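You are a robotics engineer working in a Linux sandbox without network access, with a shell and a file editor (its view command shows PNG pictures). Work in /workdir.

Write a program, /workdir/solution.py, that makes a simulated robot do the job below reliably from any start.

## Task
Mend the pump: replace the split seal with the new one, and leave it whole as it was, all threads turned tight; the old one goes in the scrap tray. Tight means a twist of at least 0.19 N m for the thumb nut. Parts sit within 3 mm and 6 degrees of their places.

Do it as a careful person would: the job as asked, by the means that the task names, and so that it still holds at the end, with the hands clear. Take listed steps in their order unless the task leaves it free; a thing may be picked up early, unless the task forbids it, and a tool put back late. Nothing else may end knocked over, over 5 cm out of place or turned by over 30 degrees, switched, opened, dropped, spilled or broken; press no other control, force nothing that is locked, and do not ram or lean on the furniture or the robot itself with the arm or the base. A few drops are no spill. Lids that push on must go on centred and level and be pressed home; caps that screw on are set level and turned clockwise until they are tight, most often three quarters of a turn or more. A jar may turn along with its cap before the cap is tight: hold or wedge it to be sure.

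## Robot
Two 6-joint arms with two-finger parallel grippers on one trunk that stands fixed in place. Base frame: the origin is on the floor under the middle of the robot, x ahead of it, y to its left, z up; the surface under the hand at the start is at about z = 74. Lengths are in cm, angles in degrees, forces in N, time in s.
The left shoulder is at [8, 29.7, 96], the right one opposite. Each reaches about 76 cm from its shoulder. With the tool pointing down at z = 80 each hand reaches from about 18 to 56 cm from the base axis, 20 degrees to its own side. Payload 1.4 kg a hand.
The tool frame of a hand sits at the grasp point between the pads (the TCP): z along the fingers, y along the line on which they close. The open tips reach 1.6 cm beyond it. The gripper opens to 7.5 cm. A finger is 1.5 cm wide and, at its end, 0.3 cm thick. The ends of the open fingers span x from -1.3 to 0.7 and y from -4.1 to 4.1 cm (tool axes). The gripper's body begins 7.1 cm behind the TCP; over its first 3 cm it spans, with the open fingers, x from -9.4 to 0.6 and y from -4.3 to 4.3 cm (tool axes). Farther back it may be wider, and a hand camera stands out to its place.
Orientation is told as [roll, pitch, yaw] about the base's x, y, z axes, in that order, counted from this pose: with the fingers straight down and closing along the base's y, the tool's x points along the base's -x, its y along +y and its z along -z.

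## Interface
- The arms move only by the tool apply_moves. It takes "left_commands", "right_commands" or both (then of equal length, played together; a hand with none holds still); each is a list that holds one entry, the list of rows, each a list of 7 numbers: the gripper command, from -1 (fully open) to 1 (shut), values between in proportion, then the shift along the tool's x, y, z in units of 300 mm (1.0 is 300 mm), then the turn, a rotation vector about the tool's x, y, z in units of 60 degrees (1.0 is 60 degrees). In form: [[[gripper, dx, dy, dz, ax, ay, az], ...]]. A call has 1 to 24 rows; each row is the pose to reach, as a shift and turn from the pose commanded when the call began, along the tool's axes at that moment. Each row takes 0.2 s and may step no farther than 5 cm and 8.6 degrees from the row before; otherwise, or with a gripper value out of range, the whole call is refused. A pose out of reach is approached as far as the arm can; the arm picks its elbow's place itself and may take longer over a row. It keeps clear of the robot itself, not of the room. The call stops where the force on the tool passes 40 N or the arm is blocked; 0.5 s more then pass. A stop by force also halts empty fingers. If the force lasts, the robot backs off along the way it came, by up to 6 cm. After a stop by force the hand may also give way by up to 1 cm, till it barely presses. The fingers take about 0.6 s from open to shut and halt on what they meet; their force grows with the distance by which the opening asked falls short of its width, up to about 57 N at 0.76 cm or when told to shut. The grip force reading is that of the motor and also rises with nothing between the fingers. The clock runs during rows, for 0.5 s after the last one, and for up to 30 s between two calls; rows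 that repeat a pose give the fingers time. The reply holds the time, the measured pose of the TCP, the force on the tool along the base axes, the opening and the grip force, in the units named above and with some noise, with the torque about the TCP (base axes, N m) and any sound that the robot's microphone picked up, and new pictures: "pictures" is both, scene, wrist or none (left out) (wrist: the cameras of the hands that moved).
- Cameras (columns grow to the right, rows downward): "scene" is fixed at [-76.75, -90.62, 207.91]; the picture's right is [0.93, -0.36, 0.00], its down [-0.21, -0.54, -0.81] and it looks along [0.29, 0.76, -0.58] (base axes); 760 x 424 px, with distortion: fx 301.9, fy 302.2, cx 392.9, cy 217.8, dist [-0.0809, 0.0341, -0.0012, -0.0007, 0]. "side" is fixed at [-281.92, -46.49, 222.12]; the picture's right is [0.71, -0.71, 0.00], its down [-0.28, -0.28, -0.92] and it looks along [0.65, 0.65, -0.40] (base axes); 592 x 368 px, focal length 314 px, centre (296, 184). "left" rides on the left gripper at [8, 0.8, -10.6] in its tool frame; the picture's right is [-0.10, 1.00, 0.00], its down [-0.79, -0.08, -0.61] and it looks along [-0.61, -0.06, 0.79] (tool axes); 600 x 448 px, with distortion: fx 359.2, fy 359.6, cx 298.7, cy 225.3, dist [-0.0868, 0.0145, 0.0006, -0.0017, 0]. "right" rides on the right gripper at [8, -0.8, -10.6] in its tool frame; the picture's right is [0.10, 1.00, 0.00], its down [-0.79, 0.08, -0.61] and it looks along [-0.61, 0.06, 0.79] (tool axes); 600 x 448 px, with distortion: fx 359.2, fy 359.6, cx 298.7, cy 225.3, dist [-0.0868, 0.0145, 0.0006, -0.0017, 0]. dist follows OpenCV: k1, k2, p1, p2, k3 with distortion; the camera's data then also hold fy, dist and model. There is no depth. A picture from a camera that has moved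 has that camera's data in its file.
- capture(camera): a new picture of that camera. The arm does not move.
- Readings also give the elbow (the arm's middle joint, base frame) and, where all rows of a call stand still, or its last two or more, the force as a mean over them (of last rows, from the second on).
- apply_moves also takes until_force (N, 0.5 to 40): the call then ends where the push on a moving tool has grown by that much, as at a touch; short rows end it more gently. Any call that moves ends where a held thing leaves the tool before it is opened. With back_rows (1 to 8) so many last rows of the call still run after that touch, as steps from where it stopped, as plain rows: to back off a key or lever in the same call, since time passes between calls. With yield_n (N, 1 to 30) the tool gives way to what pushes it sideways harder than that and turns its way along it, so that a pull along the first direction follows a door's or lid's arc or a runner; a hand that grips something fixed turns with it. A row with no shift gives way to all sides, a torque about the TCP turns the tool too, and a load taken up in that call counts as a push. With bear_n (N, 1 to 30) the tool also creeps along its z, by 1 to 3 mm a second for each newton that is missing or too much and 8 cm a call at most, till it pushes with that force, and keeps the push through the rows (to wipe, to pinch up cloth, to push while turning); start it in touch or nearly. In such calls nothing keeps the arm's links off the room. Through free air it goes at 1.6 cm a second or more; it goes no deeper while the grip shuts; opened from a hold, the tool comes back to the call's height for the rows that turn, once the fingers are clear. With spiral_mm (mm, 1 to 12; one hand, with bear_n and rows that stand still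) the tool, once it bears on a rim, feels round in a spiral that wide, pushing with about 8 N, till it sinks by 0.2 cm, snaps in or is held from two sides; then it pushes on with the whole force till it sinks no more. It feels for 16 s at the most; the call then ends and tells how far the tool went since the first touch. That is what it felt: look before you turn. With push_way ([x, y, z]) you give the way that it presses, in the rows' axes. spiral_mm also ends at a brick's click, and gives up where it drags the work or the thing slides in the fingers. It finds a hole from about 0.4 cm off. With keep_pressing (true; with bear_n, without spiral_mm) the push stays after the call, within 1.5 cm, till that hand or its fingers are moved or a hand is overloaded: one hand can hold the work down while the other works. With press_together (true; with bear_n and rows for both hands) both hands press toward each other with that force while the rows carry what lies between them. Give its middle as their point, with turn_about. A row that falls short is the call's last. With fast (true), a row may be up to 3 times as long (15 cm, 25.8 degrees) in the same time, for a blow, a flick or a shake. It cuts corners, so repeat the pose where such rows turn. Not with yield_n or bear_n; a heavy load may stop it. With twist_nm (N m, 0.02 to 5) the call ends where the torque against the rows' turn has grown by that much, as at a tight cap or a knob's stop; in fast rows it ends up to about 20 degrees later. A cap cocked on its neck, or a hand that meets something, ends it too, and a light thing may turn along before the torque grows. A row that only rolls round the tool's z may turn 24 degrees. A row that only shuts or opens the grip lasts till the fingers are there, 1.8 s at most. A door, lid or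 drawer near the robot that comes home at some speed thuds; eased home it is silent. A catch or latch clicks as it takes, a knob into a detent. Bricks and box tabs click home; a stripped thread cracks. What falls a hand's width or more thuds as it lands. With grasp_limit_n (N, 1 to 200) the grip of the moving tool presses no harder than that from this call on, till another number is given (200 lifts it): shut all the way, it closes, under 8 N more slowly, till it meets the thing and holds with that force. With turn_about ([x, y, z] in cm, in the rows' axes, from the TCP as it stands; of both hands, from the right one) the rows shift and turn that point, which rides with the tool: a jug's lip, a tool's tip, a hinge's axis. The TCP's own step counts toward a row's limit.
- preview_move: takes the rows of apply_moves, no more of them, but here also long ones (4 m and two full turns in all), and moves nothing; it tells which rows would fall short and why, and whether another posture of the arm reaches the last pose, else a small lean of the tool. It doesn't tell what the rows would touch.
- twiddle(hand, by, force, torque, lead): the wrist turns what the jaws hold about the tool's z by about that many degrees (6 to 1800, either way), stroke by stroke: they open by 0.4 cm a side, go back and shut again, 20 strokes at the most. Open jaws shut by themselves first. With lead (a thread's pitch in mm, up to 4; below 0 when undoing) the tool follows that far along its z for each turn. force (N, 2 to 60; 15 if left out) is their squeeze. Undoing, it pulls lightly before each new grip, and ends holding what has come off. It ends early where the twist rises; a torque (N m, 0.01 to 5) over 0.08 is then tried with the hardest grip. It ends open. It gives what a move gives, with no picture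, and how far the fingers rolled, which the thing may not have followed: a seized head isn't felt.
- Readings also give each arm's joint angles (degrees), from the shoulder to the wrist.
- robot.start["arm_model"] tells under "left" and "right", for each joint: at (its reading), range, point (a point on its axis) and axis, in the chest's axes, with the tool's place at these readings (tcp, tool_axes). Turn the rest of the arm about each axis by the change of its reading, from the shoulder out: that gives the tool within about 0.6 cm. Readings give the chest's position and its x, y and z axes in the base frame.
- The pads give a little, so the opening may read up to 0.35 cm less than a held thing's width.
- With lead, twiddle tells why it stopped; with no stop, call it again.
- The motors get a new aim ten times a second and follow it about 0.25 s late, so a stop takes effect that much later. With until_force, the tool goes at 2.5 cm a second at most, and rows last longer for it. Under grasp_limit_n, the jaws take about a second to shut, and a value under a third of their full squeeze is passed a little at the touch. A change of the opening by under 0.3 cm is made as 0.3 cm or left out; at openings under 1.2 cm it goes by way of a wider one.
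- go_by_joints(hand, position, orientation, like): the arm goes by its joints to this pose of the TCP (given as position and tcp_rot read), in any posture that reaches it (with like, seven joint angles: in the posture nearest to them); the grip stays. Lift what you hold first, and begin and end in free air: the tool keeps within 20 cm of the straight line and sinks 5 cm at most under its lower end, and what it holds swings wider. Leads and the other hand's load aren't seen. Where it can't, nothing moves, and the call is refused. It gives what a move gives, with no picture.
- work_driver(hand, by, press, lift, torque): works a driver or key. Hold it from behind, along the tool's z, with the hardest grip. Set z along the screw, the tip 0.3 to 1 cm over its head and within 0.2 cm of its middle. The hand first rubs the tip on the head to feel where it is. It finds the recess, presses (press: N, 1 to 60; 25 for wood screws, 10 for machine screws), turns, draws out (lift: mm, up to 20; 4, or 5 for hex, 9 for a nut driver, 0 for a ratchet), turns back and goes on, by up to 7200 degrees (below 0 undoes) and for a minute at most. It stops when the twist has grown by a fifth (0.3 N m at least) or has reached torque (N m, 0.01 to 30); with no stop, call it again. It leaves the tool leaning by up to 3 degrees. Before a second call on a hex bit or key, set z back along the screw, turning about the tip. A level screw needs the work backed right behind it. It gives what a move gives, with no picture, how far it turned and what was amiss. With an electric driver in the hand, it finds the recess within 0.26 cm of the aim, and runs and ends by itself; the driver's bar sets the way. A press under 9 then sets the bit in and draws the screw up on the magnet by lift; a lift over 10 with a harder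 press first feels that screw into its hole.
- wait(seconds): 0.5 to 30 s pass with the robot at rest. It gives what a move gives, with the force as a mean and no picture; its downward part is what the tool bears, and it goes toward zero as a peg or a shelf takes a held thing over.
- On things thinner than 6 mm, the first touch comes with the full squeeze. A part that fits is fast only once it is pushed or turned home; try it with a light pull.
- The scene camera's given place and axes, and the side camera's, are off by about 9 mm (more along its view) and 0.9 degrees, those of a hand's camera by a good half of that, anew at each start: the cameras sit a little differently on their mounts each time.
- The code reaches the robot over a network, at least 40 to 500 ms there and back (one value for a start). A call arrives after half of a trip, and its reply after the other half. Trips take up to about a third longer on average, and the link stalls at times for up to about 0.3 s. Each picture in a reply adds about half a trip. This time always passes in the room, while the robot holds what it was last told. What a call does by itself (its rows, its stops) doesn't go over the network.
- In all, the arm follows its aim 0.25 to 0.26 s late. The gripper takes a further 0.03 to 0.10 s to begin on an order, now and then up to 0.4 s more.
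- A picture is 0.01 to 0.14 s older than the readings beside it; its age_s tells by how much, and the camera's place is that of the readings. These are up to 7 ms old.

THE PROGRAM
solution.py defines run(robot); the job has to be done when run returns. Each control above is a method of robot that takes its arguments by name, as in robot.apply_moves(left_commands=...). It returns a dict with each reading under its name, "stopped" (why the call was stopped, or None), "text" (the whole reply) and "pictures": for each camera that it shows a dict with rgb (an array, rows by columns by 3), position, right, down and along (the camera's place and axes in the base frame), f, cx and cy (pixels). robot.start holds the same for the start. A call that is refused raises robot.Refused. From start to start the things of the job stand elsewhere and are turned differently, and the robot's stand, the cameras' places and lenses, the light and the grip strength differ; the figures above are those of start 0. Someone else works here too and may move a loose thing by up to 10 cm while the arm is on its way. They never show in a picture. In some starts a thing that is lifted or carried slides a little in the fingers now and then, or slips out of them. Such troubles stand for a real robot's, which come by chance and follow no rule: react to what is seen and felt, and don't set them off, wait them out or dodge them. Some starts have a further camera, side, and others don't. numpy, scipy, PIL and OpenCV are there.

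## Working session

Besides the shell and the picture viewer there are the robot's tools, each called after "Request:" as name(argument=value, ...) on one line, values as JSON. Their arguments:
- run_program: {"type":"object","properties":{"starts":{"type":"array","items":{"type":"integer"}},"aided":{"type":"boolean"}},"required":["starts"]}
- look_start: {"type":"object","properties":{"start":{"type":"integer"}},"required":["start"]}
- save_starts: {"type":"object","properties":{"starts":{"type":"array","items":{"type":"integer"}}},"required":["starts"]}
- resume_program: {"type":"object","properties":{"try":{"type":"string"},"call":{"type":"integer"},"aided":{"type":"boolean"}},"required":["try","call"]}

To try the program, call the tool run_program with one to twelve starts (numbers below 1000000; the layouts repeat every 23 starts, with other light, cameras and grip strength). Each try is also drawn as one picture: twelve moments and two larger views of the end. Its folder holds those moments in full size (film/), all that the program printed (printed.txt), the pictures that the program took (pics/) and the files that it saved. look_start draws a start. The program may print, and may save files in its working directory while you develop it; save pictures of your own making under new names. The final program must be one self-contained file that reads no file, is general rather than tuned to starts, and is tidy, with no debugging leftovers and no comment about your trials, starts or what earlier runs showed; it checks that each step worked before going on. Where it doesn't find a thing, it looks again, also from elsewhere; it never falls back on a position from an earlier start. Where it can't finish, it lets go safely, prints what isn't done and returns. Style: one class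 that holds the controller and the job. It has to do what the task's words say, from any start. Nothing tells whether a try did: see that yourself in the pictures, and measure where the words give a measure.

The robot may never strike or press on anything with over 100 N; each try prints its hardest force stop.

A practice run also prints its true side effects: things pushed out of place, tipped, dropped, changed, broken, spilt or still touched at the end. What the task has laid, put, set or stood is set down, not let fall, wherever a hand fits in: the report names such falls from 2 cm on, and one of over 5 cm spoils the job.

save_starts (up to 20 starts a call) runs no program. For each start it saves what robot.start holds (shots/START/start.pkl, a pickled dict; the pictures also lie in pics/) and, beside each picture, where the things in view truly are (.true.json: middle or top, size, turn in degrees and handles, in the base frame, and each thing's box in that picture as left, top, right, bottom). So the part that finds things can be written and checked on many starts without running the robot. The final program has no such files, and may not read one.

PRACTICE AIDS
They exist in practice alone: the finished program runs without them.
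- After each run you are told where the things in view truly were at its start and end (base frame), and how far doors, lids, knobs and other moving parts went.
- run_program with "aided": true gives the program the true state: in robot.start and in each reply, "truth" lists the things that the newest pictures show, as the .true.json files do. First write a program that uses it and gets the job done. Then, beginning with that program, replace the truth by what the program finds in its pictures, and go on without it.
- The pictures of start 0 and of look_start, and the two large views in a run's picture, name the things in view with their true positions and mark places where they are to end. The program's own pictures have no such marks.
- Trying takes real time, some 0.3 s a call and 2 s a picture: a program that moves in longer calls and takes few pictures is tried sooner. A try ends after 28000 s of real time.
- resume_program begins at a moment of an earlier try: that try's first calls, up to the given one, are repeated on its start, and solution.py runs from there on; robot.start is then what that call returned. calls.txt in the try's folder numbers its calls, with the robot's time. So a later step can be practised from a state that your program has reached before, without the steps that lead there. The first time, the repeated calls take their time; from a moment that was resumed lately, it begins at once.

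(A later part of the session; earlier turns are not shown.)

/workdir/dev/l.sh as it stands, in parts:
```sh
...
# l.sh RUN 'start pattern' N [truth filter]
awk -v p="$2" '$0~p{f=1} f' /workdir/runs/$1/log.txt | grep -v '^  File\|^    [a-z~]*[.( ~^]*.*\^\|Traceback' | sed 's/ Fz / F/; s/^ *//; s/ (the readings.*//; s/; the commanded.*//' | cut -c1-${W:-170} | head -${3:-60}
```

Request:
run_program(starts=[24,32,36,39,40,41,42,46,47,48,49,53], aided=true)

```text
start 24: the program ran to its end; ended at 932 s after 511 calls; force stops 0; side effects: none; picture: runs/055_start24/film.png
truly, at the start (base frame, cm): new seal middle [44.6, -1.6, 75.3], turned 174.0 degrees; pump cylinder middle [39.0, 11.0, 82.2], turned -90.0 degrees; pump piston middle [39.0, 11.0, 85.0], turned -90.0 degrees; stroke spacer middle [39.0, 11.0, 82.2], turned -90.0 degrees; guide bush middle [39.0, 11.0, 86.0], turned -90.0 degrees; pump yoke middle [39.0, 11.0, 86.9], turned -90.0 degrees; thumb nut middle [39.0, 15.5, 88.2], turned -90.0 degrees; thumb nut middle [39.0, 6.5, 88.2], turned -90.0 degrees; split seal middle [39.0, 11.0, 78.5], turned -90.0 degrees; scrap tray top [48.0, -15.5, 75.2], turned -90.0 degrees; valve block middle [39.0, 11.0, 81.8], turned -90.0 degrees; service board middle [39.0, 11.0, 74.4], turned -90.0 degrees; scrap tray middle [48.0, -15.5, 76.2], turned -90.0 degrees; orange cloth middle [34.4, -37.3, 76.5], its own corners [[43.0, -34.8, 74.5], [41.2, -41.8, 74.5], [37.8, -41.5, 75.0], [28.3, -29.0, 74.5]], 26% lying open; cloth tray middle [36.0, -37.5, 75.2], turned -90.0 degrees; pump leaflet middle [65.0, 10.0, 87.3], turned -90.0 degrees
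truly, at the end (base frame, cm): new seal middle [38.9, 11.1, 78.5], turned 105.0 degrees; pump cylinder middle [39.0, 11.1, 82.2], turned -91.0 degrees; pump piston middle [39.0, 11.1, 85.0], turned -91.0 degrees; stroke spacer middle [38.9, 11.1, 82.2], turned -91.0 degrees; guide bush middle [39.0, 11.1, 86.0], turned -91.0 degrees; pump yoke middle [39.0, 11.0, 86.9], turned -90.0 degrees; thumb nut middle [39.0, 15.5, 88.2], turned 172.0 degrees; thumb nut middle [39.0, 6.5, 88.2], turned -166.0 degrees; split seal middle [48.8, -15.6, 75.7], turned 29.0 degrees; scrap tray top [48.3, -15.5, 75.2], turned -90.0 degrees; orange cloth middle [34.4, -37.3, 76.5], its own corners [[43.0, -34.8, 74.5], [41.2, -41.8, 74.5], [37.8, -41.5, 75.0], [28.3, -29.0, 74.5]], 26% lying open; cloth tray middle [36.0, -37.5, 75.2], turned -90.0 degrees; valve block middle [39.0, 11.0, 81.8], turned -90.0 degrees; scrap tray middle [48.3, -15.5, 76.2], turned -90.0 degrees; service board middle [39.0, 11.0, 74.4], turned -90.0 degrees
truly, parts that move: pink mailer front wall turns from 90 (shut) to 0 (open) degrees: 0 at the start, 0 to 0 on the way, 0 at the end; pink mailer right front ear turns from 90 (shut) to 0 (open) degrees: -0 at the start, -0 to -0 on the way, -0 at the end
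The pump is mended, and the old seal lies in the scrap tray.

start 32: the program ran to its end; ended at 1012 s after 555 calls; force stops 0; side effects: none; picture: runs/055_start32/film.png
truly, at the start (base frame, cm): new seal middle [49.7, -13.9, 75.3], turned 113.0 degrees; pump cylinder middle [44.0, 1.0, 82.2], turned -90.0 degrees; pump piston middle [44.0, 1.0, 85.0], turned -90.0 degrees; stroke spacer middle [44.0, 1.0, 82.2], turned -90.0 degrees; guide bush middle [44.0, 1.0, 86.0], turned -90.0 degrees; pump yoke middle [44.0, 1.0, 86.9], turned -90.0 degrees; thumb nut middle [44.0, 5.5, 88.2], turned -90.0 degrees; thumb nut middle [44.0, -3.5, 88.2], turned -90.0 degrees; split seal middle [44.0, 1.0, 78.5], turned -90.0 degrees; scrap tray top [53.0, -25.5, 75.2], turned -90.0 degrees; valve block middle [44.0, 1.0, 81.8], turned -90.0 degrees; service board middle [44.0, 1.0, 74.4], turned -90.0 degrees; scrap tray middle [53.0, -25.5, 76.2], turned -90.0 degrees; orange cloth middle [39.4, -47.4, 76.5], its own corners [[48.0, -44.8, 74.5], [46.2, -51.8, 74.5], [42.8, -51.5, 75.0], [33.3, -39.0, 74.5]], 26% lying open; cloth tray middle [41.0, -47.5, 75.2], turned -90.0 degrees
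truly, at the end (base frame, cm): new seal middle [44.0, 1.1, 78.5], turned 100.0 degrees; pump cylinder middle [44.0, 1.0, 82.2], turned -90.0 degrees; pump piston middle [43.9, 1.1, 85.0], turned -90.0 degrees; stroke spacer middle [44.0, 1.1, 82.2], turned -90.0 degrees; guide bush middle [44.0, 1.0, 86.0], turned -90.0 degrees; pump yoke middle [44.0, 1.0, 86.9], turned -90.0 degrees; thumb nut middle [44.0, 5.5, 88.2], turned 123.0 degrees; thumb nut middle [44.0, -3.5, 88.2], turned -167.0 degrees; split seal middle [53.6, -25.6, 75.7], turned -4.0 degrees; scrap tray top [53.2, -25.6, 75.2], turned -90.0 degrees; orange cloth middle [39.4, -47.4, 76.5], its own corners [[48.0, -44.8, 74.5], [46.2, -51.8, 74.5], [42.8, -51.5, 75.0], [33.3, -39.0, 74.5]], 26% lying open; cloth tray middle [41.0, -47.5, 75.2], turned -90.0 degrees; scrap tray middle [53.2, -25.6, 76.2], turned -90.0 degrees
truly, parts that move: pink mailer lid turns from 90 (shut) to 0 (open) degrees: -0 at the start, -0 to -0 on the way, -0 at the end
The pump is mended, and the old seal lies in the scrap tray.

start 36: the program ran to its end; ended at 1252 s after 608 calls; force stops 0; side effects: none; picture: runs/055_start36/film.png
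truly, at the start (base frame, cm): new seal middle [48.8, 1.3, 75.3], turned 8.0 degrees; pump cylinder middle [44.0, 16.0, 82.2], turned -90.0 degrees; pump piston middle [44.0, 16.0, 85.0], turned -90.0 degrees; stroke spacer middle [44.0, 16.0, 82.2], turned -90.0 degrees; guide bush middle [44.0, 16.0, 86.0], turned -90.0 degrees; pump yoke middle [44.0, 16.0, 86.9], turned -90.0 degrees; thumb nut middle [44.0, 20.5, 88.2], turned -90.0 degrees; thumb nut middle [44.0, 11.5, 88.2], turned -90.0 degrees; split seal middle [44.0, 16.0, 78.5], turned -90.0 degrees; scrap tray top [53.0, -10.5, 75.2], turned -90.0 degrees; orange cloth middle [39.4, -32.3, 76.5], its own corners [[48.0, -29.8, 74.5], [46.2, -36.8, 74.5], [42.8, -36.5, 75.0], [33.3, -24.0, 74.5]], 26% lying open; cloth tray middle [41.0, -32.5, 75.2], turned -90.0 degrees; scrap tray middle [53.0, -10.5, 76.2], turned -90.0 degrees; valve block middle [44.0, 16.0, 81.8], turned -90.0 degrees; service board middle [44.0, 16.0, 74.4], turned -90.0 degrees; mailer leaflet middle [55.8, -31.1, 53.3], turned 0.0 degrees
truly, at the end (base frame, cm): new seal middle [44.0, 16.1, 78.5], turned -51.0 degrees; pump cylinder middle [44.0, 16.1, 82.2], turned -90.0 degrees; pump piston middle [44.0, 16.1, 85.0], turned -90.0 degrees; stroke spacer middle [44.0, 16.0, 82.2], turned -90.0 degrees; guide bush middle [44.0, 16.1, 86.0], turned -89.0 degrees; pump yoke middle [44.0, 16.1, 86.9], turned -90.0 degrees; thumb nut middle [44.0, 20.5, 88.2], turned -180.0 degrees; thumb nut middle [43.9, 11.5, 88.2], turned 74.0 degrees; split seal middle [53.7, -11.4, 75.7], turned 11.0 degrees; scrap tray top [53.0, -10.5, 75.2], turned -90.0 degrees; scrap tray middle [53.0, -10.5, 76.2], turned -90.0 degrees; valve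 block middle [44.0, 16.0, 81.8], turned -90.0 degrees; service board middle [44.0, 16.0, 74.4], turned -90.0 degrees; orange cloth middle [39.4, -32.3, 76.5], its own corners [[48.0, -29.8, 74.5], [46.2, -36.8, 74.5], [42.8, -36.5, 75.0], [33.3, -24.0, 74.5]], 26% lying open; cloth tray middle [41.0, -32.5, 75.2], turned -90.0 degrees; pump leaflet middle [70.8, 19.3, 87.3], turned -90.0 degrees
truly, parts that move: pink mailer right front ear turns from 90 (shut) to 0 (open) degrees: -0 at the start, -0 to -0 on the way, -0 at the end; pink mailer right outer wall turns from 90 (shut) to 0 (open) degrees: -0 at the start, -0 to -0 on the way, -0 at the end
Traceback (most recent call last):
  File "solution.py", line 1829, in run
    d.mend()
    ~~~~~~^^
  File "solution.py", line 1714, in mend
    self.attempt(*steps[0][1:])
    ~~~~~~~~~~~~^^^^^^^^^^^^^^^
  File "solution.py", line 1778, in attempt
    r = super().attempt(*a); self.done += 1
  File "solution.py", line 1690, in attempt
    self.back_off()
    ~~~~~~~~~~~~~^^
  File "solution.py", line 1786, in back_off
    if self.fails > 5 or self.total > 12: raise RuntimeError('dev limit')
                                          ^^^^^^^^^^^^^^^^^^^^^^^^^^^^^^^
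RuntimeError: dev limit

Setback: the old seal slipped out of the fingers. | Setback: the old seal was not found. | Setback: the old seal was not found. | Setback: the old seal was not found. | Setback: the old seal was not found. | Setback: the old seal was not found.

start 39: the program ran to its end; ended at 734 s after 320 calls; force stops 0; side effects: none; picture: runs/055_start39/film.png
truly, at the start (base frame, cm): new seal middle [54.1, 8.4, 75.3], turned -90.0 degrees; pump cylinder middle [44.0, 16.0, 82.2], turned -90.0 degrees; pump piston middle [44.0, 16.0, 85.0], turned -90.0 degrees; stroke spacer middle [44.0, 16.0, 82.2], turned -90.0 degrees; guide bush middle [44.0, 16.0, 86.0], turned -90.0 degrees; pump yoke middle [44.0, 16.0, 86.9], turned -90.0 degrees; thumb nut middle [44.0, 20.5, 88.2], turned -90.0 degrees; thumb nut middle [44.0, 11.5, 88.2], turned -90.0 degrees; split seal middle [44.0, 16.0, 78.5], turned -90.0 degrees; scrap tray top [53.0, -10.5, 75.2], turned -90.0 degrees; orange cloth middle [39.4, -32.3, 76.5], its own corners [[48.0, -29.8, 74.5], [46.2, -36.8, 74.5], [42.8, -36.5, 75.0], [33.3, -24.0, 74.5]], 26% lying open; cloth tray middle [41.0, -32.5, 75.2], turned -90.0 degrees; scrap tray middle [53.0, -10.5, 76.2], turned -90.0 degrees; valve block middle [44.0, 16.0, 81.8], turned -90.0 degrees; service board middle [44.0, 16.0, 74.4], turned -90.0 degrees; mailer leaflet middle [55.8, -31.1, 53.3], turned 0.0 degrees
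truly, at the end (base frame, cm): new seal middle [54.1, 8.4, 75.3], turned -90.0 degrees; pump cylinder middle [44.0, 16.0, 82.2], turned -90.0 degrees; pump piston middle [44.0, 16.0, 85.0], turned -90.0 degrees; stroke spacer middle [44.0, 16.0, 82.2], turned -90.0 degrees; guide bush middle [44.0, 16.0, 86.0], turned -90.0 degrees; pump yoke middle [44.0, 16.0, 86.9], turned -90.0 degrees; thumb nut middle [38.0, 42.7, 75.6], turned -113.0 degrees; thumb nut middle [36.8, 8.4, 76.0], turned 63.0 degrees; split seal middle [44.0, 16.0, 78.5], turned -90.0 degrees; scrap tray top [53.0, -10.5, 75.2], turned -90.0 degrees; orange cloth middle [39.4, -32.3, 76.5], its own corners [[48.0, -29.8, 74.5], [46.2, -36.8, 74.5], [42.8, -36.5, 75.0], [33.3, -24.0, 74.5]], 26% lying open; cloth tray middle [41.0, -32.5, 75.2], turned -90.0 degrees; scrap tray middle [53.0, -10.5, 76.2], turned -90.0 degrees
Traceback (most recent call last):
  File "solution.py", line 1829, in run
    d.mend()
    ~~~~~~^^
  File "solution.py", line 1714, in mend
    self.attempt(*steps[0][1:])
    ~~~~~~~~~~~~^^^^^^^^^^^^^^^
  File "solution.py", line 1778, in attempt
    r = super().attempt(*a); self.done += 1
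  File "solution.py", line 1690, in attempt
    self.back_off()
    ~~~~~~~~~~~~~^^
  File "solution.py", line 1786, in back_off
    if self.fails > 5 or self.total > 12: raise RuntimeError('dev limit')
                                          ^^^^^^^^^^^^^^^^^^^^^^^^^^^^^^^
RuntimeError: dev limit

Setback: stopped in row 4 (left hand): the held thing left the tool; t | Setback: the right nut slipped out of the fingers. | Setback: the right nut was not found. | Setback: the right nut was not found. | Setback: the right nut was not found. | Setback: the right nut was not found.

start 40: the program ran to its end; ended at 985 s after 520 calls; force stops 0; side effects: none; picture: runs/055_start40/film.png
truly, at the start (base frame, cm): new seal middle [47.8, -4.9, 75.3], turned 38.0 degrees; pump cylinder middle [39.0, 6.0, 82.2], turned -90.0 degrees; pump piston middle [39.0, 6.0, 85.0], turned -90.0 degrees; stroke spacer middle [39.0, 6.0, 82.2], turned -90.0 degrees; guide bush middle [39.0, 6.0, 86.0], turned -90.0 degrees; pump yoke middle [39.0, 6.0, 86.9], turned -90.0 degrees; thumb nut middle [39.0, 10.5, 88.2], turned -90.0 degrees; thumb nut middle [39.0, 1.5, 88.2], turned -90.0 degrees; split seal middle [39.0, 6.0, 78.5], turned -90.0 degrees; scrap tray top [48.0, -20.5, 75.2], turned -90.0 degrees; valve block middle [39.0, 6.0, 81.8], turned -90.0 degrees; service board middle [39.0, 6.0, 74.4], turned -90.0 degrees; scrap tray middle [48.0, -20.5, 76.2], turned -90.0 degrees; pump leaflet middle [65.9, 7.4, 87.3], turned -91.0 degrees; orange cloth middle [34.4, -42.3, 76.5], its own corners [[43.0, -39.8, 74.5], [41.2, -46.8, 74.5], [37.8, -46.5, 75.0], [28.3, -34.0, 74.5]], 26% lying open; cloth tray middle [36.0, -42.5, 75.2], turned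 -90.0 degrees
truly, at the end (base frame, cm): new seal middle [39.0, 6.1, 78.5], turned 15.0 degrees; pump cylinder middle [39.0, 6.0, 82.2], turned -91.0 degrees; pump piston middle [39.0, 6.0, 85.0], turned -90.0 degrees; stroke spacer middle [39.0, 6.0, 82.2], turned -90.0 degrees; guide bush middle [39.0, 6.0, 86.0], turned -90.0 degrees; pump yoke middle [39.0, 6.0, 86.9], turned -92.0 degrees; thumb nut middle [39.2, 10.5, 88.2], turned 128.0 degrees; thumb nut middle [39.0, 1.5, 88.2], turned 69.0 degrees; split seal middle [47.6, -21.6, 75.7], turned 9.0 degrees; scrap tray top [48.3, -20.5, 75.2], turned -90.0 degrees; orange cloth middle [34.4, -42.3, 76.5], its own corners [[43.0, -39.8, 74.5], [41.2, -46.8, 74.5], [37.8, -46.5, 75.0], [28.3, -34.0, 74.5]], 26% lying open; cloth tray middle [36.0, -42.5, 75.2], turned -90.0 degrees; scrap tray middle [48.3, -20.5, 76.2], turned -90.0 degrees; valve block middle [39.1, 6.0, 81.8], turned -92.0 degrees; service board middle [39.0, 6.0, 74.4], turned -90.0 degrees
truly, parts that move: pink mailer right front ear turns from 90 (shut) to 0 (open) degrees: -0 at the start, -0 to -0 on the way, -0 at the end
Setback: the new seal was not gripped. | The pump is mended, and the old seal lies in the scrap tray.

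start 41: the program ran to its end; ended at 1128 s after 593 calls; force stops 0; side effects: none; picture: runs/055_start41/film.png
truly, at the start (base frame, cm): new seal middle [41.3, -2.2, 75.3], turned -2.0 degrees; pump cylinder middle [44.0, 11.0, 82.2], turned -90.0 degrees; pump piston middle [44.0, 11.0, 85.0], turned -90.0 degrees; stroke spacer middle [44.0, 11.0, 82.2], turned -90.0 degrees; guide bush middle [44.0, 11.0, 86.0], turned -90.0 degrees; pump yoke middle [44.0, 11.0, 86.9], turned -90.0 degrees; thumb nut middle [44.0, 15.5, 88.2], turned -90.0 degrees; thumb nut middle [44.0, 6.5, 88.2], turned -90.0 degrees; split seal middle [44.0, 11.0, 78.5], turned -90.0 degrees; scrap tray top [53.0, -15.5, 75.2], turned -90.0 degrees; valve block middle [44.0, 11.0, 81.8], turned -90.0 degrees; service board middle [44.0, 11.0, 74.4], turned -90.0 degrees; scrap tray middle [53.0, -15.5, 76.2], turned -90.0 degrees; orange cloth middle [39.4, -37.4, 76.5], its own corners [[48.0, -34.8, 74.5], [46.2, -41.8, 74.5], [42.8, -41.5, 75.0], [33.3, -29.0, 74.5]], 26% lying open; cloth tray middle [41.0, -37.5, 75.2], turned -90.0 degrees
truly, at the end (base frame, cm): new seal middle [43.9, 11.1, 78.5], turned -36.0 degrees; pump cylinder middle [43.9, 11.1, 82.2], turned -91.0 degrees; pump piston middle [44.0, 11.1, 85.0], turned -91.0 degrees; stroke spacer middle [44.0, 11.1, 82.2], turned -91.0 degrees; guide bush middle [44.0, 11.0, 86.0], turned -92.0 degrees; pump yoke middle [43.9, 11.0, 86.9], turned -92.0 degrees; thumb nut middle [44.1, 15.6, 88.2], turned 155.0 degrees; thumb nut middle [43.9, 6.6, 88.2], turned -59.0 degrees; split seal middle [53.9, -15.1, 75.7], turned -92.0 degrees; scrap tray top [53.5, -15.5, 75.2], turned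 -89.0 degrees; orange cloth middle [39.4, -37.4, 76.5], its own corners [[48.0, -34.8, 74.5], [46.2, -41.8, 74.5], [42.8, -41.5, 75.0], [33.3, -29.0, 74.5]], 26% lying open; cloth tray middle [41.0, -37.5, 75.2], turned -90.0 degrees; valve block middle [44.0, 11.0, 81.8], turned -91.0 degrees; service board middle [44.0, 11.0, 74.4], turned -90.0 degrees; scrap tray middle [53.5, -15.5, 76.2], turned -89.0 degrees
The pump is mended, and the old seal lies in the scrap tray.

start 42: the program ran to its end; ended at 1107 s after 561 calls; force stops 0; side effects: none; picture: runs/055_start42/film.png
truly, at the start (base frame, cm): new seal middle [51.4, -4.9, 75.3], turned 12.0 degrees; pump cylinder middle [49.0, 11.0, 82.2], turned -90.0 degrees; pump piston middle [49.0, 11.0, 85.0], turned -90.0 degrees; stroke spacer middle [49.0, 11.0, 82.2], turned -90.0 degrees; guide bush middle [49.0, 11.0, 86.0], turned -90.0 degrees; pump yoke middle [49.0, 11.0, 86.9], turned -90.0 degrees; thumb nut middle [49.0, 15.5, 88.2], turned -90.0 degrees; split seal middle [49.0, 11.0, 78.5], turned -90.0 degrees; scrap tray top [58.0, -15.5, 75.2], turned -90.0 degrees; orange cloth middle [44.4, -37.3, 76.5], its own corners [[53.0, -34.8, 74.5], [51.2, -41.8, 74.5], [47.8, -41.5, 75.0], [38.3, -29.0, 74.5]], 26% lying open; cloth tray middle [46.0, -37.5, 75.2], turned -90.0 degrees; scrap tray middle [58.0, -15.5, 76.2], turned -90.0 degrees; valve block middle [49.0, 11.0, 81.8], turned -90.0 degrees; service board middle [49.0, 11.0, 74.4], turned -90.0 degrees
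truly, at the end (base frame, cm): new seal middle [48.9, 11.0, 78.5], turned 16.0 degrees; pump cylinder middle [48.9, 11.0, 82.2], turned -91.0 degrees; pump piston middle [48.9, 11.0, 85.0], turned -91.0 degrees; stroke spacer middle [48.9, 11.0, 82.2], turned -91.0 degrees; guide bush middle [49.0, 11.0, 86.0], turned -94.0 degrees; pump yoke middle [49.0, 10.9, 86.9], turned -90.0 degrees; thumb nut middle [48.9, 15.5, 88.2], turned -82.0 degrees; thumb nut middle [49.0, 6.5, 88.2], turned -169.0 degrees; scrap tray top [58.2, -15.5, 75.2], turned -90.0 degrees; orange cloth middle [44.4, -37.3, 76.5], its own corners [[53.0, -34.8, 74.5], [51.2, -41.8, 74.5], [47.8, -41.5, 75.0], [38.3, -29.0, 74.5]], 26% lying open; cloth tray middle [46.0, -37.5, 75.2], turned -90.0 degrees; valve block middle [49.0, 11.0, 81.8], turned -90.0 degrees; service board middle [49.0, 11.0, 74.4], turned -90.0 degrees; scrap tray middle [58.2, -15.5, 76.2], turned -90.0 degrees
Setback: the left nut is not where it was. | The pump is mended, and the old seal lies in the scrap tray.

start 46: the program ran to its end; ended at 797 s after 464 calls; force stops 0; side effects: pmp board is still touched; picture: runs/055_start46/film.png
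truly, at the start (base frame, cm): new seal middle [52.9, 2.8, 75.3], turned 132.0 degrees; pump cylinder middle [49.0, 16.0, 82.2], turned -90.0 degrees; pump piston middle [49.0, 16.0, 85.0], turned -90.0 degrees; stroke spacer middle [49.0, 16.0, 82.2], turned -90.0 degrees; guide bush middle [49.0, 16.0, 86.0], turned -90.0 degrees; pump yoke middle [49.0, 16.0, 86.9], turned -90.0 degrees; thumb nut middle [49.0, 20.5, 88.2], turned -90.0 degrees; thumb nut middle [49.0, 11.5, 88.2], turned -90.0 degrees; split seal middle [49.0, 16.0, 78.5], turned -90.0 degrees; scrap tray top [58.0, -10.5, 75.2], turned -90.0 degrees; orange cloth middle [44.4, -32.3, 76.5], its own corners [[53.0, -29.8, 74.5], [51.2, -36.8, 74.5], [47.8, -36.5, 75.0], [38.3, -24.0, 74.5]], 26% lying open; cloth tray middle [46.0, -32.5, 75.2], turned -90.0 degrees; scrap tray middle [58.0, -10.5, 76.2], turned -90.0 degrees; valve block middle [49.0, 16.0, 81.8], turned -90.0 degrees; service board middle [49.0, 16.0, 74.4], turned -90.0 degrees
truly, at the end (base frame, cm): new seal middle [49.0, 16.0, 78.5], turned 72.0 degrees; pump cylinder middle [49.0, 16.0, 82.2], turned -90.0 degrees; pump piston middle [49.0, 16.0, 85.0], turned -90.0 degrees; pump yoke middle [49.1, 16.0, 86.9], turned -90.0 degrees; thumb nut middle [40.0, 42.7, 75.6], turned -69.0 degrees; thumb nut middle [41.3, 26.0, 75.6], turned 124.0 degrees; scrap tray top [58.0, -10.5, 75.2], turned -90.0 degrees; valve block middle [49.1, 16.0, 81.8], turned -90.0 degrees; service board middle [49.1, 16.0, 74.4], turned -90.0 degrees; pink mailer front wall middle [45.0, 23.7, 50.1], turned to 0.0 degrees (shut 90.0, open 0.0); pink mailer middle [53.5, 23.7, 50.1], turned -90.0 degrees; orange cloth middle [44.4, -32.3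, 76.5], its own corners [[53.0, -29.8, 74.5], [51.2, -36.8, 74.5], [47.8, -36.5, 75.0], [38.3, -24.0, 74.5]], 26% lying open; pink mailer right front ear middle [45.1, 12.2, 50.1], turned to -0.0 degrees (shut 90.0, open 0.0); cloth tray middle [46.0, -32.5, 75.2], turned -90.0 degrees; pink mailer right outer wall middle [53.5, 11.4, 50.1], turned to -0.0 degrees (shut 90.0, open 0.0); pump leaflet middle [76.4, 16.3, 87.3], turned -90.0 degrees
truly, parts that move: pink mailer front wall turns from 90 (shut) to 0 (open) degrees: 0 at the start, 0 to 0 on the way, 0 at the end; pink mailer right front ear turns from 90 (shut) to 0 (open) degrees: -0 at the start, -0 to -0 on the way, -0 at the end; pink mailer right outer wall turns from 90 (shut) to 0 (open) degrees: -0 at the start, -0 to -0 on the way, -0 at the end
Traceback (most recent call last):
  File "solution.py", line 1829, in run
    d.mend()
    ~~~~~~^^
  File "solution.py", line 1714, in mend
    self.attempt(*steps[0][1:])
    ~~~~~~~~~~~~^^^^^^^^^^^^^^^
  File "solution.py", line 1778, in attempt
    r = super().attempt(*a); self.done += 1
  File "solution.py", line 1690, in attempt
    self.back_off()
    ~~~~~~~~~~~~~^^
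  File "solution.py", line 1786, in back_off
    if self.fails > 5 or self.total > 12: raise RuntimeError('dev limit')
                                          ^^^^^^^^^^^^^^^^^^^^^^^^^^^^^^^
RuntimeError: dev limit

Setback: the right nut slipped out of the fingers. | Setback: the right nut was not gripped. | Setback: the right nut was not gripped. | Setback: the right nut was not gripped. | Setback: the right nut was not gripped. | Setback: the right nut was not gripped. | Setback: the right nut is not where it was.

start 47: the program ran to its end; ended at 1135 s after 643 calls; force stops 1, the hardest at 42 N; side effects: none; picture: runs/055_start47/film.png
truly, at the start (base frame, cm): new seal middle [44.6, -1.6, 75.3], turned 174.0 degrees; pump cylinder middle [39.0, 11.0, 82.2], turned -90.0 degrees; pump piston middle [39.0, 11.0, 85.0], turned -90.0 degrees; stroke spacer middle [39.0, 11.0, 82.2], turned -90.0 degrees; guide bush middle [39.0, 11.0, 86.0], turned -90.0 degrees; pump yoke middle [39.0, 11.0, 86.9], turned -90.0 degrees; thumb nut middle [39.0, 15.5, 88.2], turned -90.0 degrees; thumb nut middle [39.0, 6.5, 88.2], turned -90.0 degrees; split seal middle [39.0, 11.0, 78.5], turned -90.0 degrees; scrap tray top [48.0, -15.5, 75.2], turned -90.0 degrees; valve block middle [39.0, 11.0, 81.8], turned -90.0 degrees; service board middle [39.0, 11.0, 74.4], turned -90.0 degrees; scrap tray middle [48.0, -15.5, 76.2], turned -90.0 degrees; orange cloth middle [34.4, -37.3, 76.5], its own corners [[43.0, -34.8, 74.5], [41.2, -41.8, 74.5], [37.8, -41.5, 75.0], [28.3, -29.0, 74.5]], 26% lying open; cloth tray middle [36.0, -37.5, 75.2], turned -90.0 degrees; pump leaflet middle [65.0, 10.0, 87.3], turned -90.0 degrees
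truly, at the end (base frame, cm): new seal middle [39.0, 11.1, 78.5], turned 105.0 degrees; pump cylinder middle [39.0, 11.1, 82.2], turned -92.0 degrees; pump piston middle [39.0, 11.1, 85.0], turned -92.0 degrees; stroke spacer middle [39.0, 11.1, 82.2], turned -92.0 degrees; guide bush middle [39.0, 11.1, 86.0], turned -91.0 degrees; pump yoke middle [39.1, 11.1, 86.9], turned -91.0 degrees; thumb nut middle [39.0, 15.6, 88.2], turned -132.0 degrees; thumb nut middle [39.0, 6.6, 88.2], turned 126.0 degrees; split seal middle [48.5, -15.8, 75.7], turned 29.0 degrees; scrap tray top [48.0, -15.5, 75.2], turned -90.0 degrees; valve block middle [39.0, 11.1, 81.8], turned -90.0 degrees; service board middle [39.0, 11.0, 74.4], turned -90.0 degrees; pump leaflet middle [65.0, 10.0, 87.3], turned -90.0 degrees; scrap tray middle [48.0, -15.5, 76.2], turned -90.0 degrees
Traceback (most recent call last):
  File "solution.py", line 1829, in run
    d.mend()
    ~~~~~~^^
  File "solution.py", line 1714, in mend
    self.attempt(*steps[0][1:])
    ~~~~~~~~~~~~^^^^^^^^^^^^^^^
  File "solution.py", line 1778, in attempt
    r = super().attempt(*a); self.done += 1
  File "solution.py", line 1690, in attempt
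    self.back_off()
    ~~~~~~~~~~~~~^^
  File "solution.py", line 1786, in back_off
    if self.fails > 5 or self.total > 12: raise RuntimeError('dev limit')
                                          ^^^^^^^^^^^^^^^^^^^^^^^^^^^^^^^
RuntimeError: dev limit

Setback: stopped in row 4 (left hand): the force on the tool passed it | Setback: the old seal slipped out of the fingers. | Setback: the old seal was not found. | Setback: the old seal was not found. | Setback: the old seal was not found. | Setback: the old seal was not found. | Setback: the old seal was not found.

start 48: the program ran to its end; ended at 1136 s after 640 calls; force stops 0; side effects: none; picture: runs/055_start48/film.png
truly, at the start (base frame, cm): new seal middle [54.8, -2.0, 75.3], turned -26.0 degrees; pump cylinder middle [49.0, 11.0, 82.2], turned -90.0 degrees; pump piston middle [49.0, 11.0, 85.0], turned -90.0 degrees; stroke spacer middle [49.0, 11.0, 82.2], turned -90.0 degrees; guide bush middle [49.0, 11.0, 86.0], turned -90.0 degrees; pump yoke middle [49.0, 11.0, 86.9], turned -90.0 degrees; thumb nut middle [49.0, 15.5, 88.2], turned -90.0 degrees; thumb nut middle [49.0, 6.5, 88.2], turned -90.0 degrees; split seal middle [49.0, 11.0, 78.5], turned -90.0 degrees; scrap tray top [58.0, -15.5, 75.2], turned -90.0 degrees; valve block middle [49.0, 11.0, 81.8], turned -90.0 degrees; service board middle [49.0, 11.0, 74.4], turned -90.0 degrees; scrap tray middle [58.0, -15.5, 76.2], turned -90.0 degrees; orange cloth middle [44.4, -37.4, 76.5], its own corners [[53.0, -34.8, 74.5], [51.2, -41.8, 74.5], [47.8, -41.5, 75.0], [38.3, -29.0, 74.5]], 26% lying open
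truly, at the end (base frame, cm): new seal middle [48.9, 11.1, 78.5], turned 3.0 degrees; pump cylinder middle [48.9, 11.0, 82.2], turned -91.0 degrees; pump piston middle [48.9, 11.1, 85.0], turned -91.0 degrees; stroke spacer middle [48.8, 11.1, 82.2], turned -91.0 degrees; guide bush middle [48.9, 11.1, 86.0], turned -91.0 degrees; pump yoke middle [49.0, 11.1, 86.9], turned -92.0 degrees; thumb nut middle [49.0, 15.5, 88.2], turned 132.0 degrees; thumb nut middle [48.8, 6.5, 88.2], turned 173.0 degrees; split seal middle [59.0, -15.7, 75.7], turned -99.0 degrees; scrap tray top [58.3, -15.9, 75.2], turned -90.0 degrees; orange cloth middle [44.4, -37.4, 76.5], its own corners [[53.0, -34.8, 74.5], [51.2, -41.8, 74.5], [47.8, -41.5, 75.0], [38.3, -29.0, 74.5]], 26% lying open; cloth tray middle [46.0, -37.5, 75.2], turned -90.0 degrees; valve block middle [48.9, 11.0, 81.8], turned -92.0 degrees; service board middle [49.0, 11.0, 74.4], turned -90.0 degrees
truly, parts that move: pink mailer front wall turns from 90 (shut) to 0 (open) degrees: 0 at the start, 0 to 0 on the way, 0 at the end
Setback: the new seal slipped out of the fingers. | The pump is mended, and the old seal lies in the scrap tray.

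start 49: the program ran to its end; ended at 1042 s after 596 calls; force stops 0; side effects: none; picture: runs/055_start49/film.png
truly, at the start (base frame, cm): new seal middle [52.9, -3.1, 75.3], turned -5.0 degrees; pump cylinder middle [44.0, 1.0, 82.2], turned -90.0 degrees; pump piston middle [44.0, 1.0, 85.0], turned -90.0 degrees; stroke spacer middle [44.0, 1.0, 82.2], turned -90.0 degrees; guide bush middle [44.0, 1.0, 86.0], turned -90.0 degrees; pump yoke middle [44.0, 1.0, 86.9], turned -90.0 degrees; thumb nut middle [44.0, 5.5, 88.2], turned -90.0 degrees; thumb nut middle [44.0, -3.5, 88.2], turned -90.0 degrees; split seal middle [44.0, 1.0, 78.5], turned -90.0 degrees; scrap tray top [53.0, -25.5, 75.2], turned -90.0 degrees; valve block middle [44.0, 1.0, 81.8], turned -90.0 degrees; service board middle [44.0, 1.0, 74.4], turned -90.0 degrees; scrap tray middle [53.0, -25.5, 76.2], turned -90.0 degrees; orange cloth middle [39.4, -47.4, 76.5], its own corners [[48.0, -44.8, 74.5], [46.2, -51.8, 74.5], [42.8, -51.5, 75.0], [33.3, -39.0, 74.5]], 26% lying open; cloth tray middle [41.0, -47.5, 75.2], turned -90.0 degrees
truly, at the end (base frame, cm): new seal middle [43.9, 1.0, 78.5], turned -75.0 degrees; pump cylinder middle [43.9, 1.0, 82.2], turned -91.0 degrees; pump piston middle [43.9, 1.0, 85.0], turned -91.0 degrees; stroke spacer middle [43.8, 1.0, 82.2], turned -91.0 degrees; guide bush middle [43.9, 1.0, 86.0], turned -91.0 degrees; pump yoke middle [43.9, 0.9, 86.9], turned -90.0 degrees; thumb nut middle [44.0, 5.5, 88.2], turned 133.0 degrees; thumb nut middle [43.9, -3.5, 88.2], turned -142.0 degrees; split seal middle [53.8, -25.7, 75.7], turned -8.0 degrees; scrap tray top [53.1, -25.5, 75.2], turned -90.0 degrees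; orange cloth middle [39.4, -47.4, 76.5], its own corners [[48.0, -44.8, 74.5], [46.2, -51.8, 74.5], [42.8, -51.5, 75.0], [33.3, -39.0, 74.5]], 26% lying open; cloth tray middle [41.0, -47.5, 75.2], turned -90.0 degrees; scrap tray middle [53.1, -25.5, 76.2], turned -90.0 degrees
truly, parts that move: pink mailer front wall turns from 90 (shut) to 0 (open) degrees: 0 at the start, 0 to 0 on the way, 0 at the end; pink mailer right front ear turns from 90 (shut) to 0 (open) degrees: -0 at the start, -0 to -0 on the way, -0 at the end
Setback: the yoke does not go down. | Setback: the right nut is not where it was. | The pump is mended, and the old seal lies in the scrap tray.

start 53: the program ran to its end; ended at 1120 s after 705 calls; force stops 0; side effects: none; picture: runs/055_start53/film.png
truly, at the start (base frame, cm): new seal middle [46.4, -9.7, 75.3], turned -166.0 degrees; pump cylinder middle [49.0, 6.0, 82.2], turned -90.0 degrees; pump piston middle [49.0, 6.0, 85.0], turned -90.0 degrees; stroke spacer middle [49.0, 6.0, 82.2], turned -90.0 degrees; guide bush middle [49.0, 6.0, 86.0], turned -90.0 degrees; pump yoke middle [49.0, 6.0, 86.9], turned -90.0 degrees; thumb nut middle [49.0, 10.5, 88.2], turned -90.0 degrees; thumb nut middle [49.0, 1.5, 88.2], turned -90.0 degrees; split seal middle [49.0, 6.0, 78.5], turned -90.0 degrees; scrap tray top [58.0, -20.5, 75.2], turned -90.0 degrees; valve block middle [49.0, 6.0, 81.8], turned -90.0 degrees; service board middle [49.0, 6.0, 74.4], turned -90.0 degrees; scrap tray middle [58.0, -20.5, 76.2], turned -90.0 degrees
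truly, at the end (base frame, cm): new seal middle [48.9, 6.0, 78.5], turned -56.0 degrees; pump cylinder middle [48.9, 6.0, 82.2], turned -91.0 degrees; pump piston middle [48.9, 6.0, 85.0], turned -91.0 degrees; stroke spacer middle [48.9, 6.0, 82.2], turned -91.0 degrees; guide bush middle [49.0, 6.0, 86.0], turned -91.0 degrees; pump yoke middle [49.0, 6.0, 86.9], turned -91.0 degrees; thumb nut middle [49.0, 10.5, 88.2], turned 176.0 degrees; thumb nut middle [49.0, 1.5, 88.2], turned -2.0 degrees; split seal middle [58.8, -20.4, 75.7], turned -71.0 degrees; scrap tray top [58.2, -20.6, 75.2], turned -90.0 degrees; orange cloth middle [44.4, -42.4, 76.5], its own corners [[53.0, -39.8, 74.5], [51.2, -46.8, 74.5], [47.8, -46.5, 75.0], [38.3, -34.0, 74.5]], 26% lying open; cloth tray middle [46.0, -42.5, 75.2], turned -90.0 degrees; scrap tray middle [58.2, -20.6, 76.2], turned -90.0 degrees; valve block middle [49.0, 6.0, 81.8], turned -90.0 degrees
truly, parts that move: pink mailer right front ear turns from 90 (shut) to 0 (open) degrees: -0 at the start, -0 to -0 on the way, -0 at the end
Setback: the new seal slipped out of the fingers. | Setback: the new seal slipped out of the fingers. | The pump is mended, and the old seal lies in the scrap tray.
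```

```bash
cd /workdir && f(){ grep -v '^    spot.*  F' runs/$1/log.txt | sed 's/ Fz / F/; s/^ *//; s/; the commanded.*//; s/new [^;]*; //; s/cylin [^;]*; pisto [^;]*; //' | cut -c1-170; }; for s in 36 47; do echo "== $s"; f 055_start$s | grep -A22 '>> old seal: hand -> tray' | head -24; done; echo == 42; f 055_start42 | tail -12
```

```text
== 36
>> old seal: hand -> tray call 494 t 969.7 right
locate scrap tray 9.44 -26.26 -0.82 -0.61 0.13 -0.05 0.55 186 F-0.8 w 4.82 v182 X0.00/0
locate scrap tray 9.83 -25.88 -0.75 -0.48 0.07 0.32 0.61 207 F1.8 w 4.8 v183 X0.00/0
Setback: the old seal slipped out of the fingers.
truth yoke 0,0.1,12.1 y-90; nut 0,4.5,13.4; nut -0.1,-4.5,13.4; split 9.7,-27.4,0.9; block 0,0,7 y-90
truth yoke 0,0.1,12.1 y-90; nut 0,4.5,13.4; nut -0.1,-4.5,13.4; split 9.7,-27.4,0.9; block 0,0,7 y-90
>> old seal: None -> tray call 504 t 985.4 right
on pump old seal -0.03 0.01 3.29 1.11 0.18 0 0 57 F1.3 w 7.5 v187 r0.53/720
on pump old seal 0 0 3.2 0 0 0 0 0 F-1.4 w 7.5 v188 X0.00/0
on pump old seal 0 0 3.2 0 0 0 0 0 F-1.4 w 7.5 v189 X0.39/52
on pump old seal -0.03 0.02 3.27 0.46 0.32 0 0 57 F2.0 w 7.5 v190 r0.56/910
on pump old seal 0 0 3.28 -0.26 -0.22 0 0 20 F1.4 w 7.5 v191 r0.53/432
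on pump old seal -0.04 0.04 3.3 0.31 0.25 0 0 54 F-1.7 w 7.5 v192 r0.58/862
spot old seal 1.58 12.95 -0.26 0.04 -0.03 0 0 56 F-1.7 w 7.5 v192 r0.58/862
on pump old seal -0.02 0.03 3.31 0.27 -0.63 0 0 59 F2.0 w 7.5 v193 r0.60/994
on pump old seal 0 0 3.2 0 0 0 0 0 F-1.1 w 7.5 v194 X0.56/98
Setback: the old seal was not found.
truth yoke 0,0.1,12.1 y-90; nut 0,4.5,13.4; nut -0.1,-4.5,13.4; split 9.7,-27.4,0.9; block 0,0,7 y-90
truth yoke 0,0.1,12.1 y-90; nut 0,4.5,13.4; nut -0.1,-4.5,13.4; split 9.7,-27.4,0.9; block 0,0,7 y-90
>> old seal: None -> tray call 527 t 1042.1 right
on pump old seal -0.03 0.01 3.3 1.14 -0.08 0 0 57 F0.2 w 7.5 v198 r0.54/627
on pump old seal 0 0 3.2 0 0 0 0 0 F-1.1 w 7.5 v199 X0.00/0
on pump old seal 0 0 3.2 0 0 0 0 0 F-2.4 w 7.5 v200 X0.44/124
== 47
>> old seal: hand -> tray call 527 t 866.3 right
locate scrap tray 9.7 -26.75 -0.43 -0.63 0.46 0.29 0.59 195 F-1.7 w 4.83 v188 X0.00/0
locate scrap tray 10 -26.52 -0.64 -0.39 0.21 0.79 0.63 210 F1.4 w 4.83 v189 X0.00/0
Setback: the old seal slipped out of the fingers.
truth yoke 0.1,0,12.1 y-91; nut 0,4.5,13.4; nut 0,-4.5,13.4; split 9.5,-26.9,0.9; block 0,0,7 y-90
truth yoke 0.1,0,12.1 y-91; nut 0,4.5,13.4; nut 0,-4.5,13.4; split 9.5,-26.9,0.9; block 0,0,7 y-90
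>> old seal: None -> tray call 537 t 878.7 right
v193 reg True q 0.63 n 685 step [-0.51  0.34  0.1   0.71 -0.19 -0.15]
on pump old seal -0.02 0.02 3.22 0.38 0.73 0 0 56 F0.7 w 7.5 v193 r0.63/685
on pump old seal 0 0 3.2 0 0 0 0 0 F-0.7 w 7.5 v194 X0.00/0
on pump old seal -0.06 0 3.23 0.52 0.46 0 0 43 F-0.8 w 7.5 v195 r0.56/393
on pump old seal -0.02 0.02 3.22 0.21 0.73 0 0 56 F1.2 w 7.5 v196 r0.62/918
on pump old seal 0 0 3.2 0 0 0 0 0 F2.4 w 7.5 v197 r0.62/339
on pump old seal 0 -0.02 3.29 0.1 -0.02 0 0 50 F-1.4 w 7.5 v198 r0.62/890
spot old seal 3.4 11.72 -0.07 0.08 0 0 0 54 F-1.4 w 7.5 v198 r0.62/890
on pump old seal 0.01 0.02 3.22 -0.06 0.16 0 0 58 F-2.4 w 7.5 v199 r0.65/875
on pump old seal 0 0 3.2 0 0 0 0 0 F1.0 w 7.5 v200 X0.70/93
on pump old seal 0.02 0 3.28 0.12 -0.07 0 0 40 F-2.2 w 7.5 v201 r0.61/792
Setback: the old seal was not found.
truth yoke 0.1,0,12.1 y-91; nut 0,4.5,13.4; nut 0,-4.5,13.4; split 9.5,-26.9,0.9; block 0,0,7 y-90
truth yoke 0.1,0,12.1 y-91; nut 0,4.5,13.4; nut 0,-4.5,13.4; split 9.5,-26.9,0.9; block 0,0,7 y-90
>> old seal: None -> tray call 560 t 933.3 right
on pump old seal -0.02 0.02 3.23 0.09 0.36 0 0 50 F0.6 w 7.5 v204 r0.62/546
== 42
pick 0.08 -0.01 -1.46 F0.5 w 7.5 v208 r0.46/403
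locate old seal -10.33 -8.1 -0.1 -0.17 -0.23 -37.83 0.8 140 F3.1 w 7.49 v209 r0.42/376
pick -0.01 -0.09 -0.09 F3.1 w 7.49 v209 r0.42/376
held -10.2 -8.32 2.4 -0.44 -0.68 45.24 0.79 F-2.6 w 4.78 v210 r0.50/356
truth yoke 0,-0.1,12.1 y-90; nut -0.1,4.5,13.4; nut 0,-4.5,13.4; split -10.1,-8.5,2.9; block 0,0,7 y-90
>> old seal: hand -> tray call 550 t 1087.5 right
locate scrap tray 9.46 -26.81 -0.44 0.04 0.02 -0.8 0.52 160 F-2.0 w 4.78 v211 X0.00/0
locate scrap tray 9.19 -26.48 -0.43 0.54 0.3 -0.72 0.66 130 F1.2 w 4.78 v212 X0.00/0
held 9.55 -26.84 3.69 0.12 0.07 15.74 0.77 F1.2 w 4.78 v213 X0.00/0
in tray 0.31 F-0.1 w 5.98 v214 X0.00/0
The pump is mended, and the old seal lies in the scrap tray.
truth yoke 0,-0.1,12.1 y-90; nut -0.1,4.5,13.4; nut 0,-4.5,13.4; split 9.7,-26.4,0.9; block 0,0,7 y-90
```

```bash
cd /workdir && f(){ grep -v '^    spot.*  F' runs/$1/log.txt | sed 's/ Fz / F/; s/^ *//; s/; the commanded.*//; s/new [^;]*; //; s/cylin [^;]*; pisto [^;]*; //' | cut -c1-170; }; echo == 39; f 055_start39 | grep -B8 -A22 'Setback: stopped' | head -50;  echo == 46; f 055_start46 | grep -B10 -A26 'right nut slipped' | head -40
```

```text
== 39
right nut -0.01 -4.52 13.02 -0.5 0.5 0 0.82 F-4.3 w 2.46 v31 r0.56/478
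right nut 0 -4.53 13.05 -0.4 0.24 0 0.79 F-4.8 w 2.61 v32 r0.58/477
right nut -0.02 -4.52 13.14 -0.25 0.23 0 0.77 F-3.0 w 2.46 v33 r0.59/478
right nut -0.01 -4.5 13.21 -0.53 0.75 0 0.74 F-5.8 w 2.58 v34 r0.56/470
right nut -0.01 -4.51 13.27 -0.79 0.48 0 0.78 F-3.7 w 2.46 v35 r0.59/480
right nut 0 -4.51 13.32 -0.81 0.29 0 0.72 F-5.4 w 2.61 v36 r0.56/473
[call 79 stopped: stopped in row 4 (left hand): the held thing left the tool
[call 79] heard: thud
Setback: stopped in row 4 (left hand): the held thing left the tool
truth yoke 0,0,12.1 y-90; nut -6,26.7,0.8; nut -7.1,-7.6,1.3 t88; split 0,0,3.7; block 0,0,7 y-90
Setback: the right nut slipped out of the fingers.
truth yoke 0,0,12.1 y-90; nut -6,26.7,0.8; nut -7.2,-7.6,1.2 t90; split 0,0,3.7; block 0,0,7 y-90
truth yoke 0,0,12.1 y-90; nut -6,26.7,0.8; nut -7.2,-7.6,1.2 t90; split 0,0,3.7; block 0,0,7 y-90
>> right nut: None -> board call 85 t 223.8 left
on pump right nut -0.04 -4.48 11.76 -1 -1.22 0 0.24 75 F-1.7 w 7.48 v39 r0.59/997
on pump right nut 0.05 -4.52 14.86 2.45 1.02 0 0.32 77 F-1.5 w 7.48 v40 r0.67/666
on pump right nut -0.07 -4.43 11.56 -1.47 -1.94 0 0.24 64 F-1.8 w 7.48 v41 r0.65/466
on pump right nut -0.03 -4.52 12 0.43 -0.53 0 0.25 24 F0.5 w 7.48 v42 r0.59/905
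on pump right nut 0.01 -4.51 12.73 0.86 -0.04 0 0.14 76 F-3.2 w 7.48 v43 r0.66/818
on pump right nut -0.01 -4.51 12.63 0.01 -0.53 0 0.33 36 F1.6 w 7.48 v44 r0.63/954
on pump right nut 0 -4.5 12.6 0 0 0 0 0 F-2.5 w 7.48 v45 X0.00/0
on pump right nut 0 -4.5 12.6 0 0 0 0 0 F-1.7 w 7.48 v46 r0.66/163
spot right nut 20.35 -0.42 -0.89 -0.09 -0.11 0 0.36 76 F-1.7 w 7.48 v46 r0.66/163
on pump right nut 0 -4.5 12.6 0 0 0 0 0 F0.7 w 7.48 v47 r0.61/698
on pump right nut 0 -4.5 12.6 0 0 0 0 0 F-2.5 w 7.48 v48 r0.59/253
spot right nut -25.14 33.59 -1.05 -0.07 -0.01 0 0.41 64 F-2.5 w 7.48 v48 r0.59/253
on pump right nut 0 -4.5 12.6 0 0 0 0 0 F-2.5 w 7.48 v49 X0.00/0
spot right nut 20.7 16.48 -0.8 -0.02 -0.11 0 0.36 75 F-2.5 w 7.48 v49 X0.00/0
on pump right nut 0 -4.5 12.6 0 0 0 0 0 F0.9 w 7.48 v50 X0.00/0
spot right nut -16.67 60.17 -0.76 0.08 0 0 0.32 74 F0.9 w 7.48 v50 X0.00/0
on pump right nut 0 -4.5 12.6 0 0 0 0 0 F-1.6 w 7.48 v51 X0.00/0
== 46
right nut -0.02 -4.52 12.98 0.03 0.13 0 0.73 F-5.5 w 2.46 v33 r0.52/577
right nut -0.01 -4.51 13.05 -0.18 0.2 0 0.68 F-5.0 w 2.46 v34 r0.52/581
right nut -0.01 -4.52 13.11 0.08 0.01 0 0.68 F-4.8 w 2.44 v35 r0.52/559
right nut 0.01 -4.51 13.19 -0.14 0.03 0 0.65 F-3.1 w 2.58 v36 r0.51/570
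right nut 0.02 -4.52 13.29 -0.01 -0.05 0 0.65 F-3.9 w 2.61 v37 r0.48/572
right nut -0.01 -4.51 13.31 -0.1 0.08 0 0.63 F-4.3 w 2.58 v38 r0.50/568
held 0.63 -4.95 16.64 -0.92 -0.12 70.23 0.61 F-2.9 w 2.44 v39 r0.56/606
truth yoke 0,0,12.1 y-91; nut -9,26.7,0.8; nut 0.6,-4.9,17.4 t1; split 0,0,3.7; block 0,0,7 y-90
>> right nut: hand -> board call 84 t 232.9 left
[call 85 stopped: stopped in row 21 (left hand): the held thing left the tool
Setback: the right nut slipped out of the fingers.
truth yoke 0,0,12.1 y-91; nut -9,26.7,0.8; nut -7.4,10.8,0.8 t180; split 0,0,3.7; block 0,0,7 y-90
truth yoke 0,0,12.1 y-91; nut -7.4,10.8,0.8 t180; block 0,0,7 y-90
>> right nut: None -> board call 88 t 241.6 left
spot right nut -7.03 10.63 -0.15 -0.05 -0.05 0.01 0.41 70 F-2.0 w 7.51 v41 r0.60/927
spot right nut -7.14 10.48 -0.11 -0.07 -0.06 0.01 0.46 72 F-0.8 w 7.51 v42 r0.53/873
spot right nut -7.14 10.95 -0.27 0.08 -0.09 0 0.4 64 F-0.9 w 7.51 v43 r0.57/657
spot right nut -7.56 11.24 -0.25 0.11 0.02 0 0.47 73 F-2.3 w 7.51 v44 r0.52/841
spot right nut -7.02 10.63 -0.15 -0.06 -0.04 0 0.43 71 F1.1 w 7.51 v45 r0.60/819
spot right nut 21.84 0.78 -0.77 -0.08 -0.14 0 0.33 76 F-3.1 w 7.51 v47 r0.55/243
spot right nut -7.13 10.62 -0.12 -0.02 -0.06 0 0.42 71 F0.7 w 7.51 v48 r0.58/545
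spot right nut 9.82 -14.96 0.46 -0.01 0.04 0 0.28 51 F-2.1 w 7.51 v49 r0.61/871
spot right nut -7.21 10.91 -0.11 0.03 -0.06 0.01 0.47 54 F1.2 w 7.51 v50 r0.58/968
spot right nut -3.84 60.07 -0.89 0.08 -0.02 0 0.29 52 F-0.4 w 7.51 v51 X0.00/0
spot right nut 18.87 20.31 -0.69 0.03 -0.11 0 0.31 75 F-1.6 w 7.51 v53 X0.00/0
spot right nut -25.99 39 -0.69 0.02 -0.04 0 0.41 64 F1.9 w 7.51 v54 X0.00/0
spot right nut -7.64 11.17 -0.13 -0.01 -0.03 0 0.51 74 F-1.0 w 7.51 v58 r0.46/354
locate right nut -6.5 10.63 -0.92 -0.01 -0.01 0.01 0.47 69 F2.2 w 7.51 v59 r0.58/770
truth yoke 0,0,12.1 y-91; nut -9,26.7,0.8; nut -7.4,10.8,0.8 t180; split 0,0,3.7; block 0,0,7 y-90
>> yoke: pump -> board call 126 t 336.4 left
held -0.04 0.02 16.99 -0.25 0.53 0.51 0.81 F-3.0 w 3.36 v63 r0.60/234
truth yoke 0,0,17.4 y-90; split 0,0,3.7; block 0,0,7 y-90
>> yoke: hand -> board call 136 t 351.9 left
held 0.68 17.25 3.12 0.08 0.49 0.01 0.77 F0.7 w 3.36 v64 r0.53/251
locate yoke 0.81 17.01 -0.05 -0.21 -0.02 -0.42 0.83 169 F-1.2 w 4.87 v65 r0.52/412
truth yoke 0.9,17.1,0.5 y-90; nut -7.4,10.8,0.8 t180; split 0,0,3.7; block 0,0,7 y-90
>> cylinder: pump -> board call 143 t 362.5 left
```

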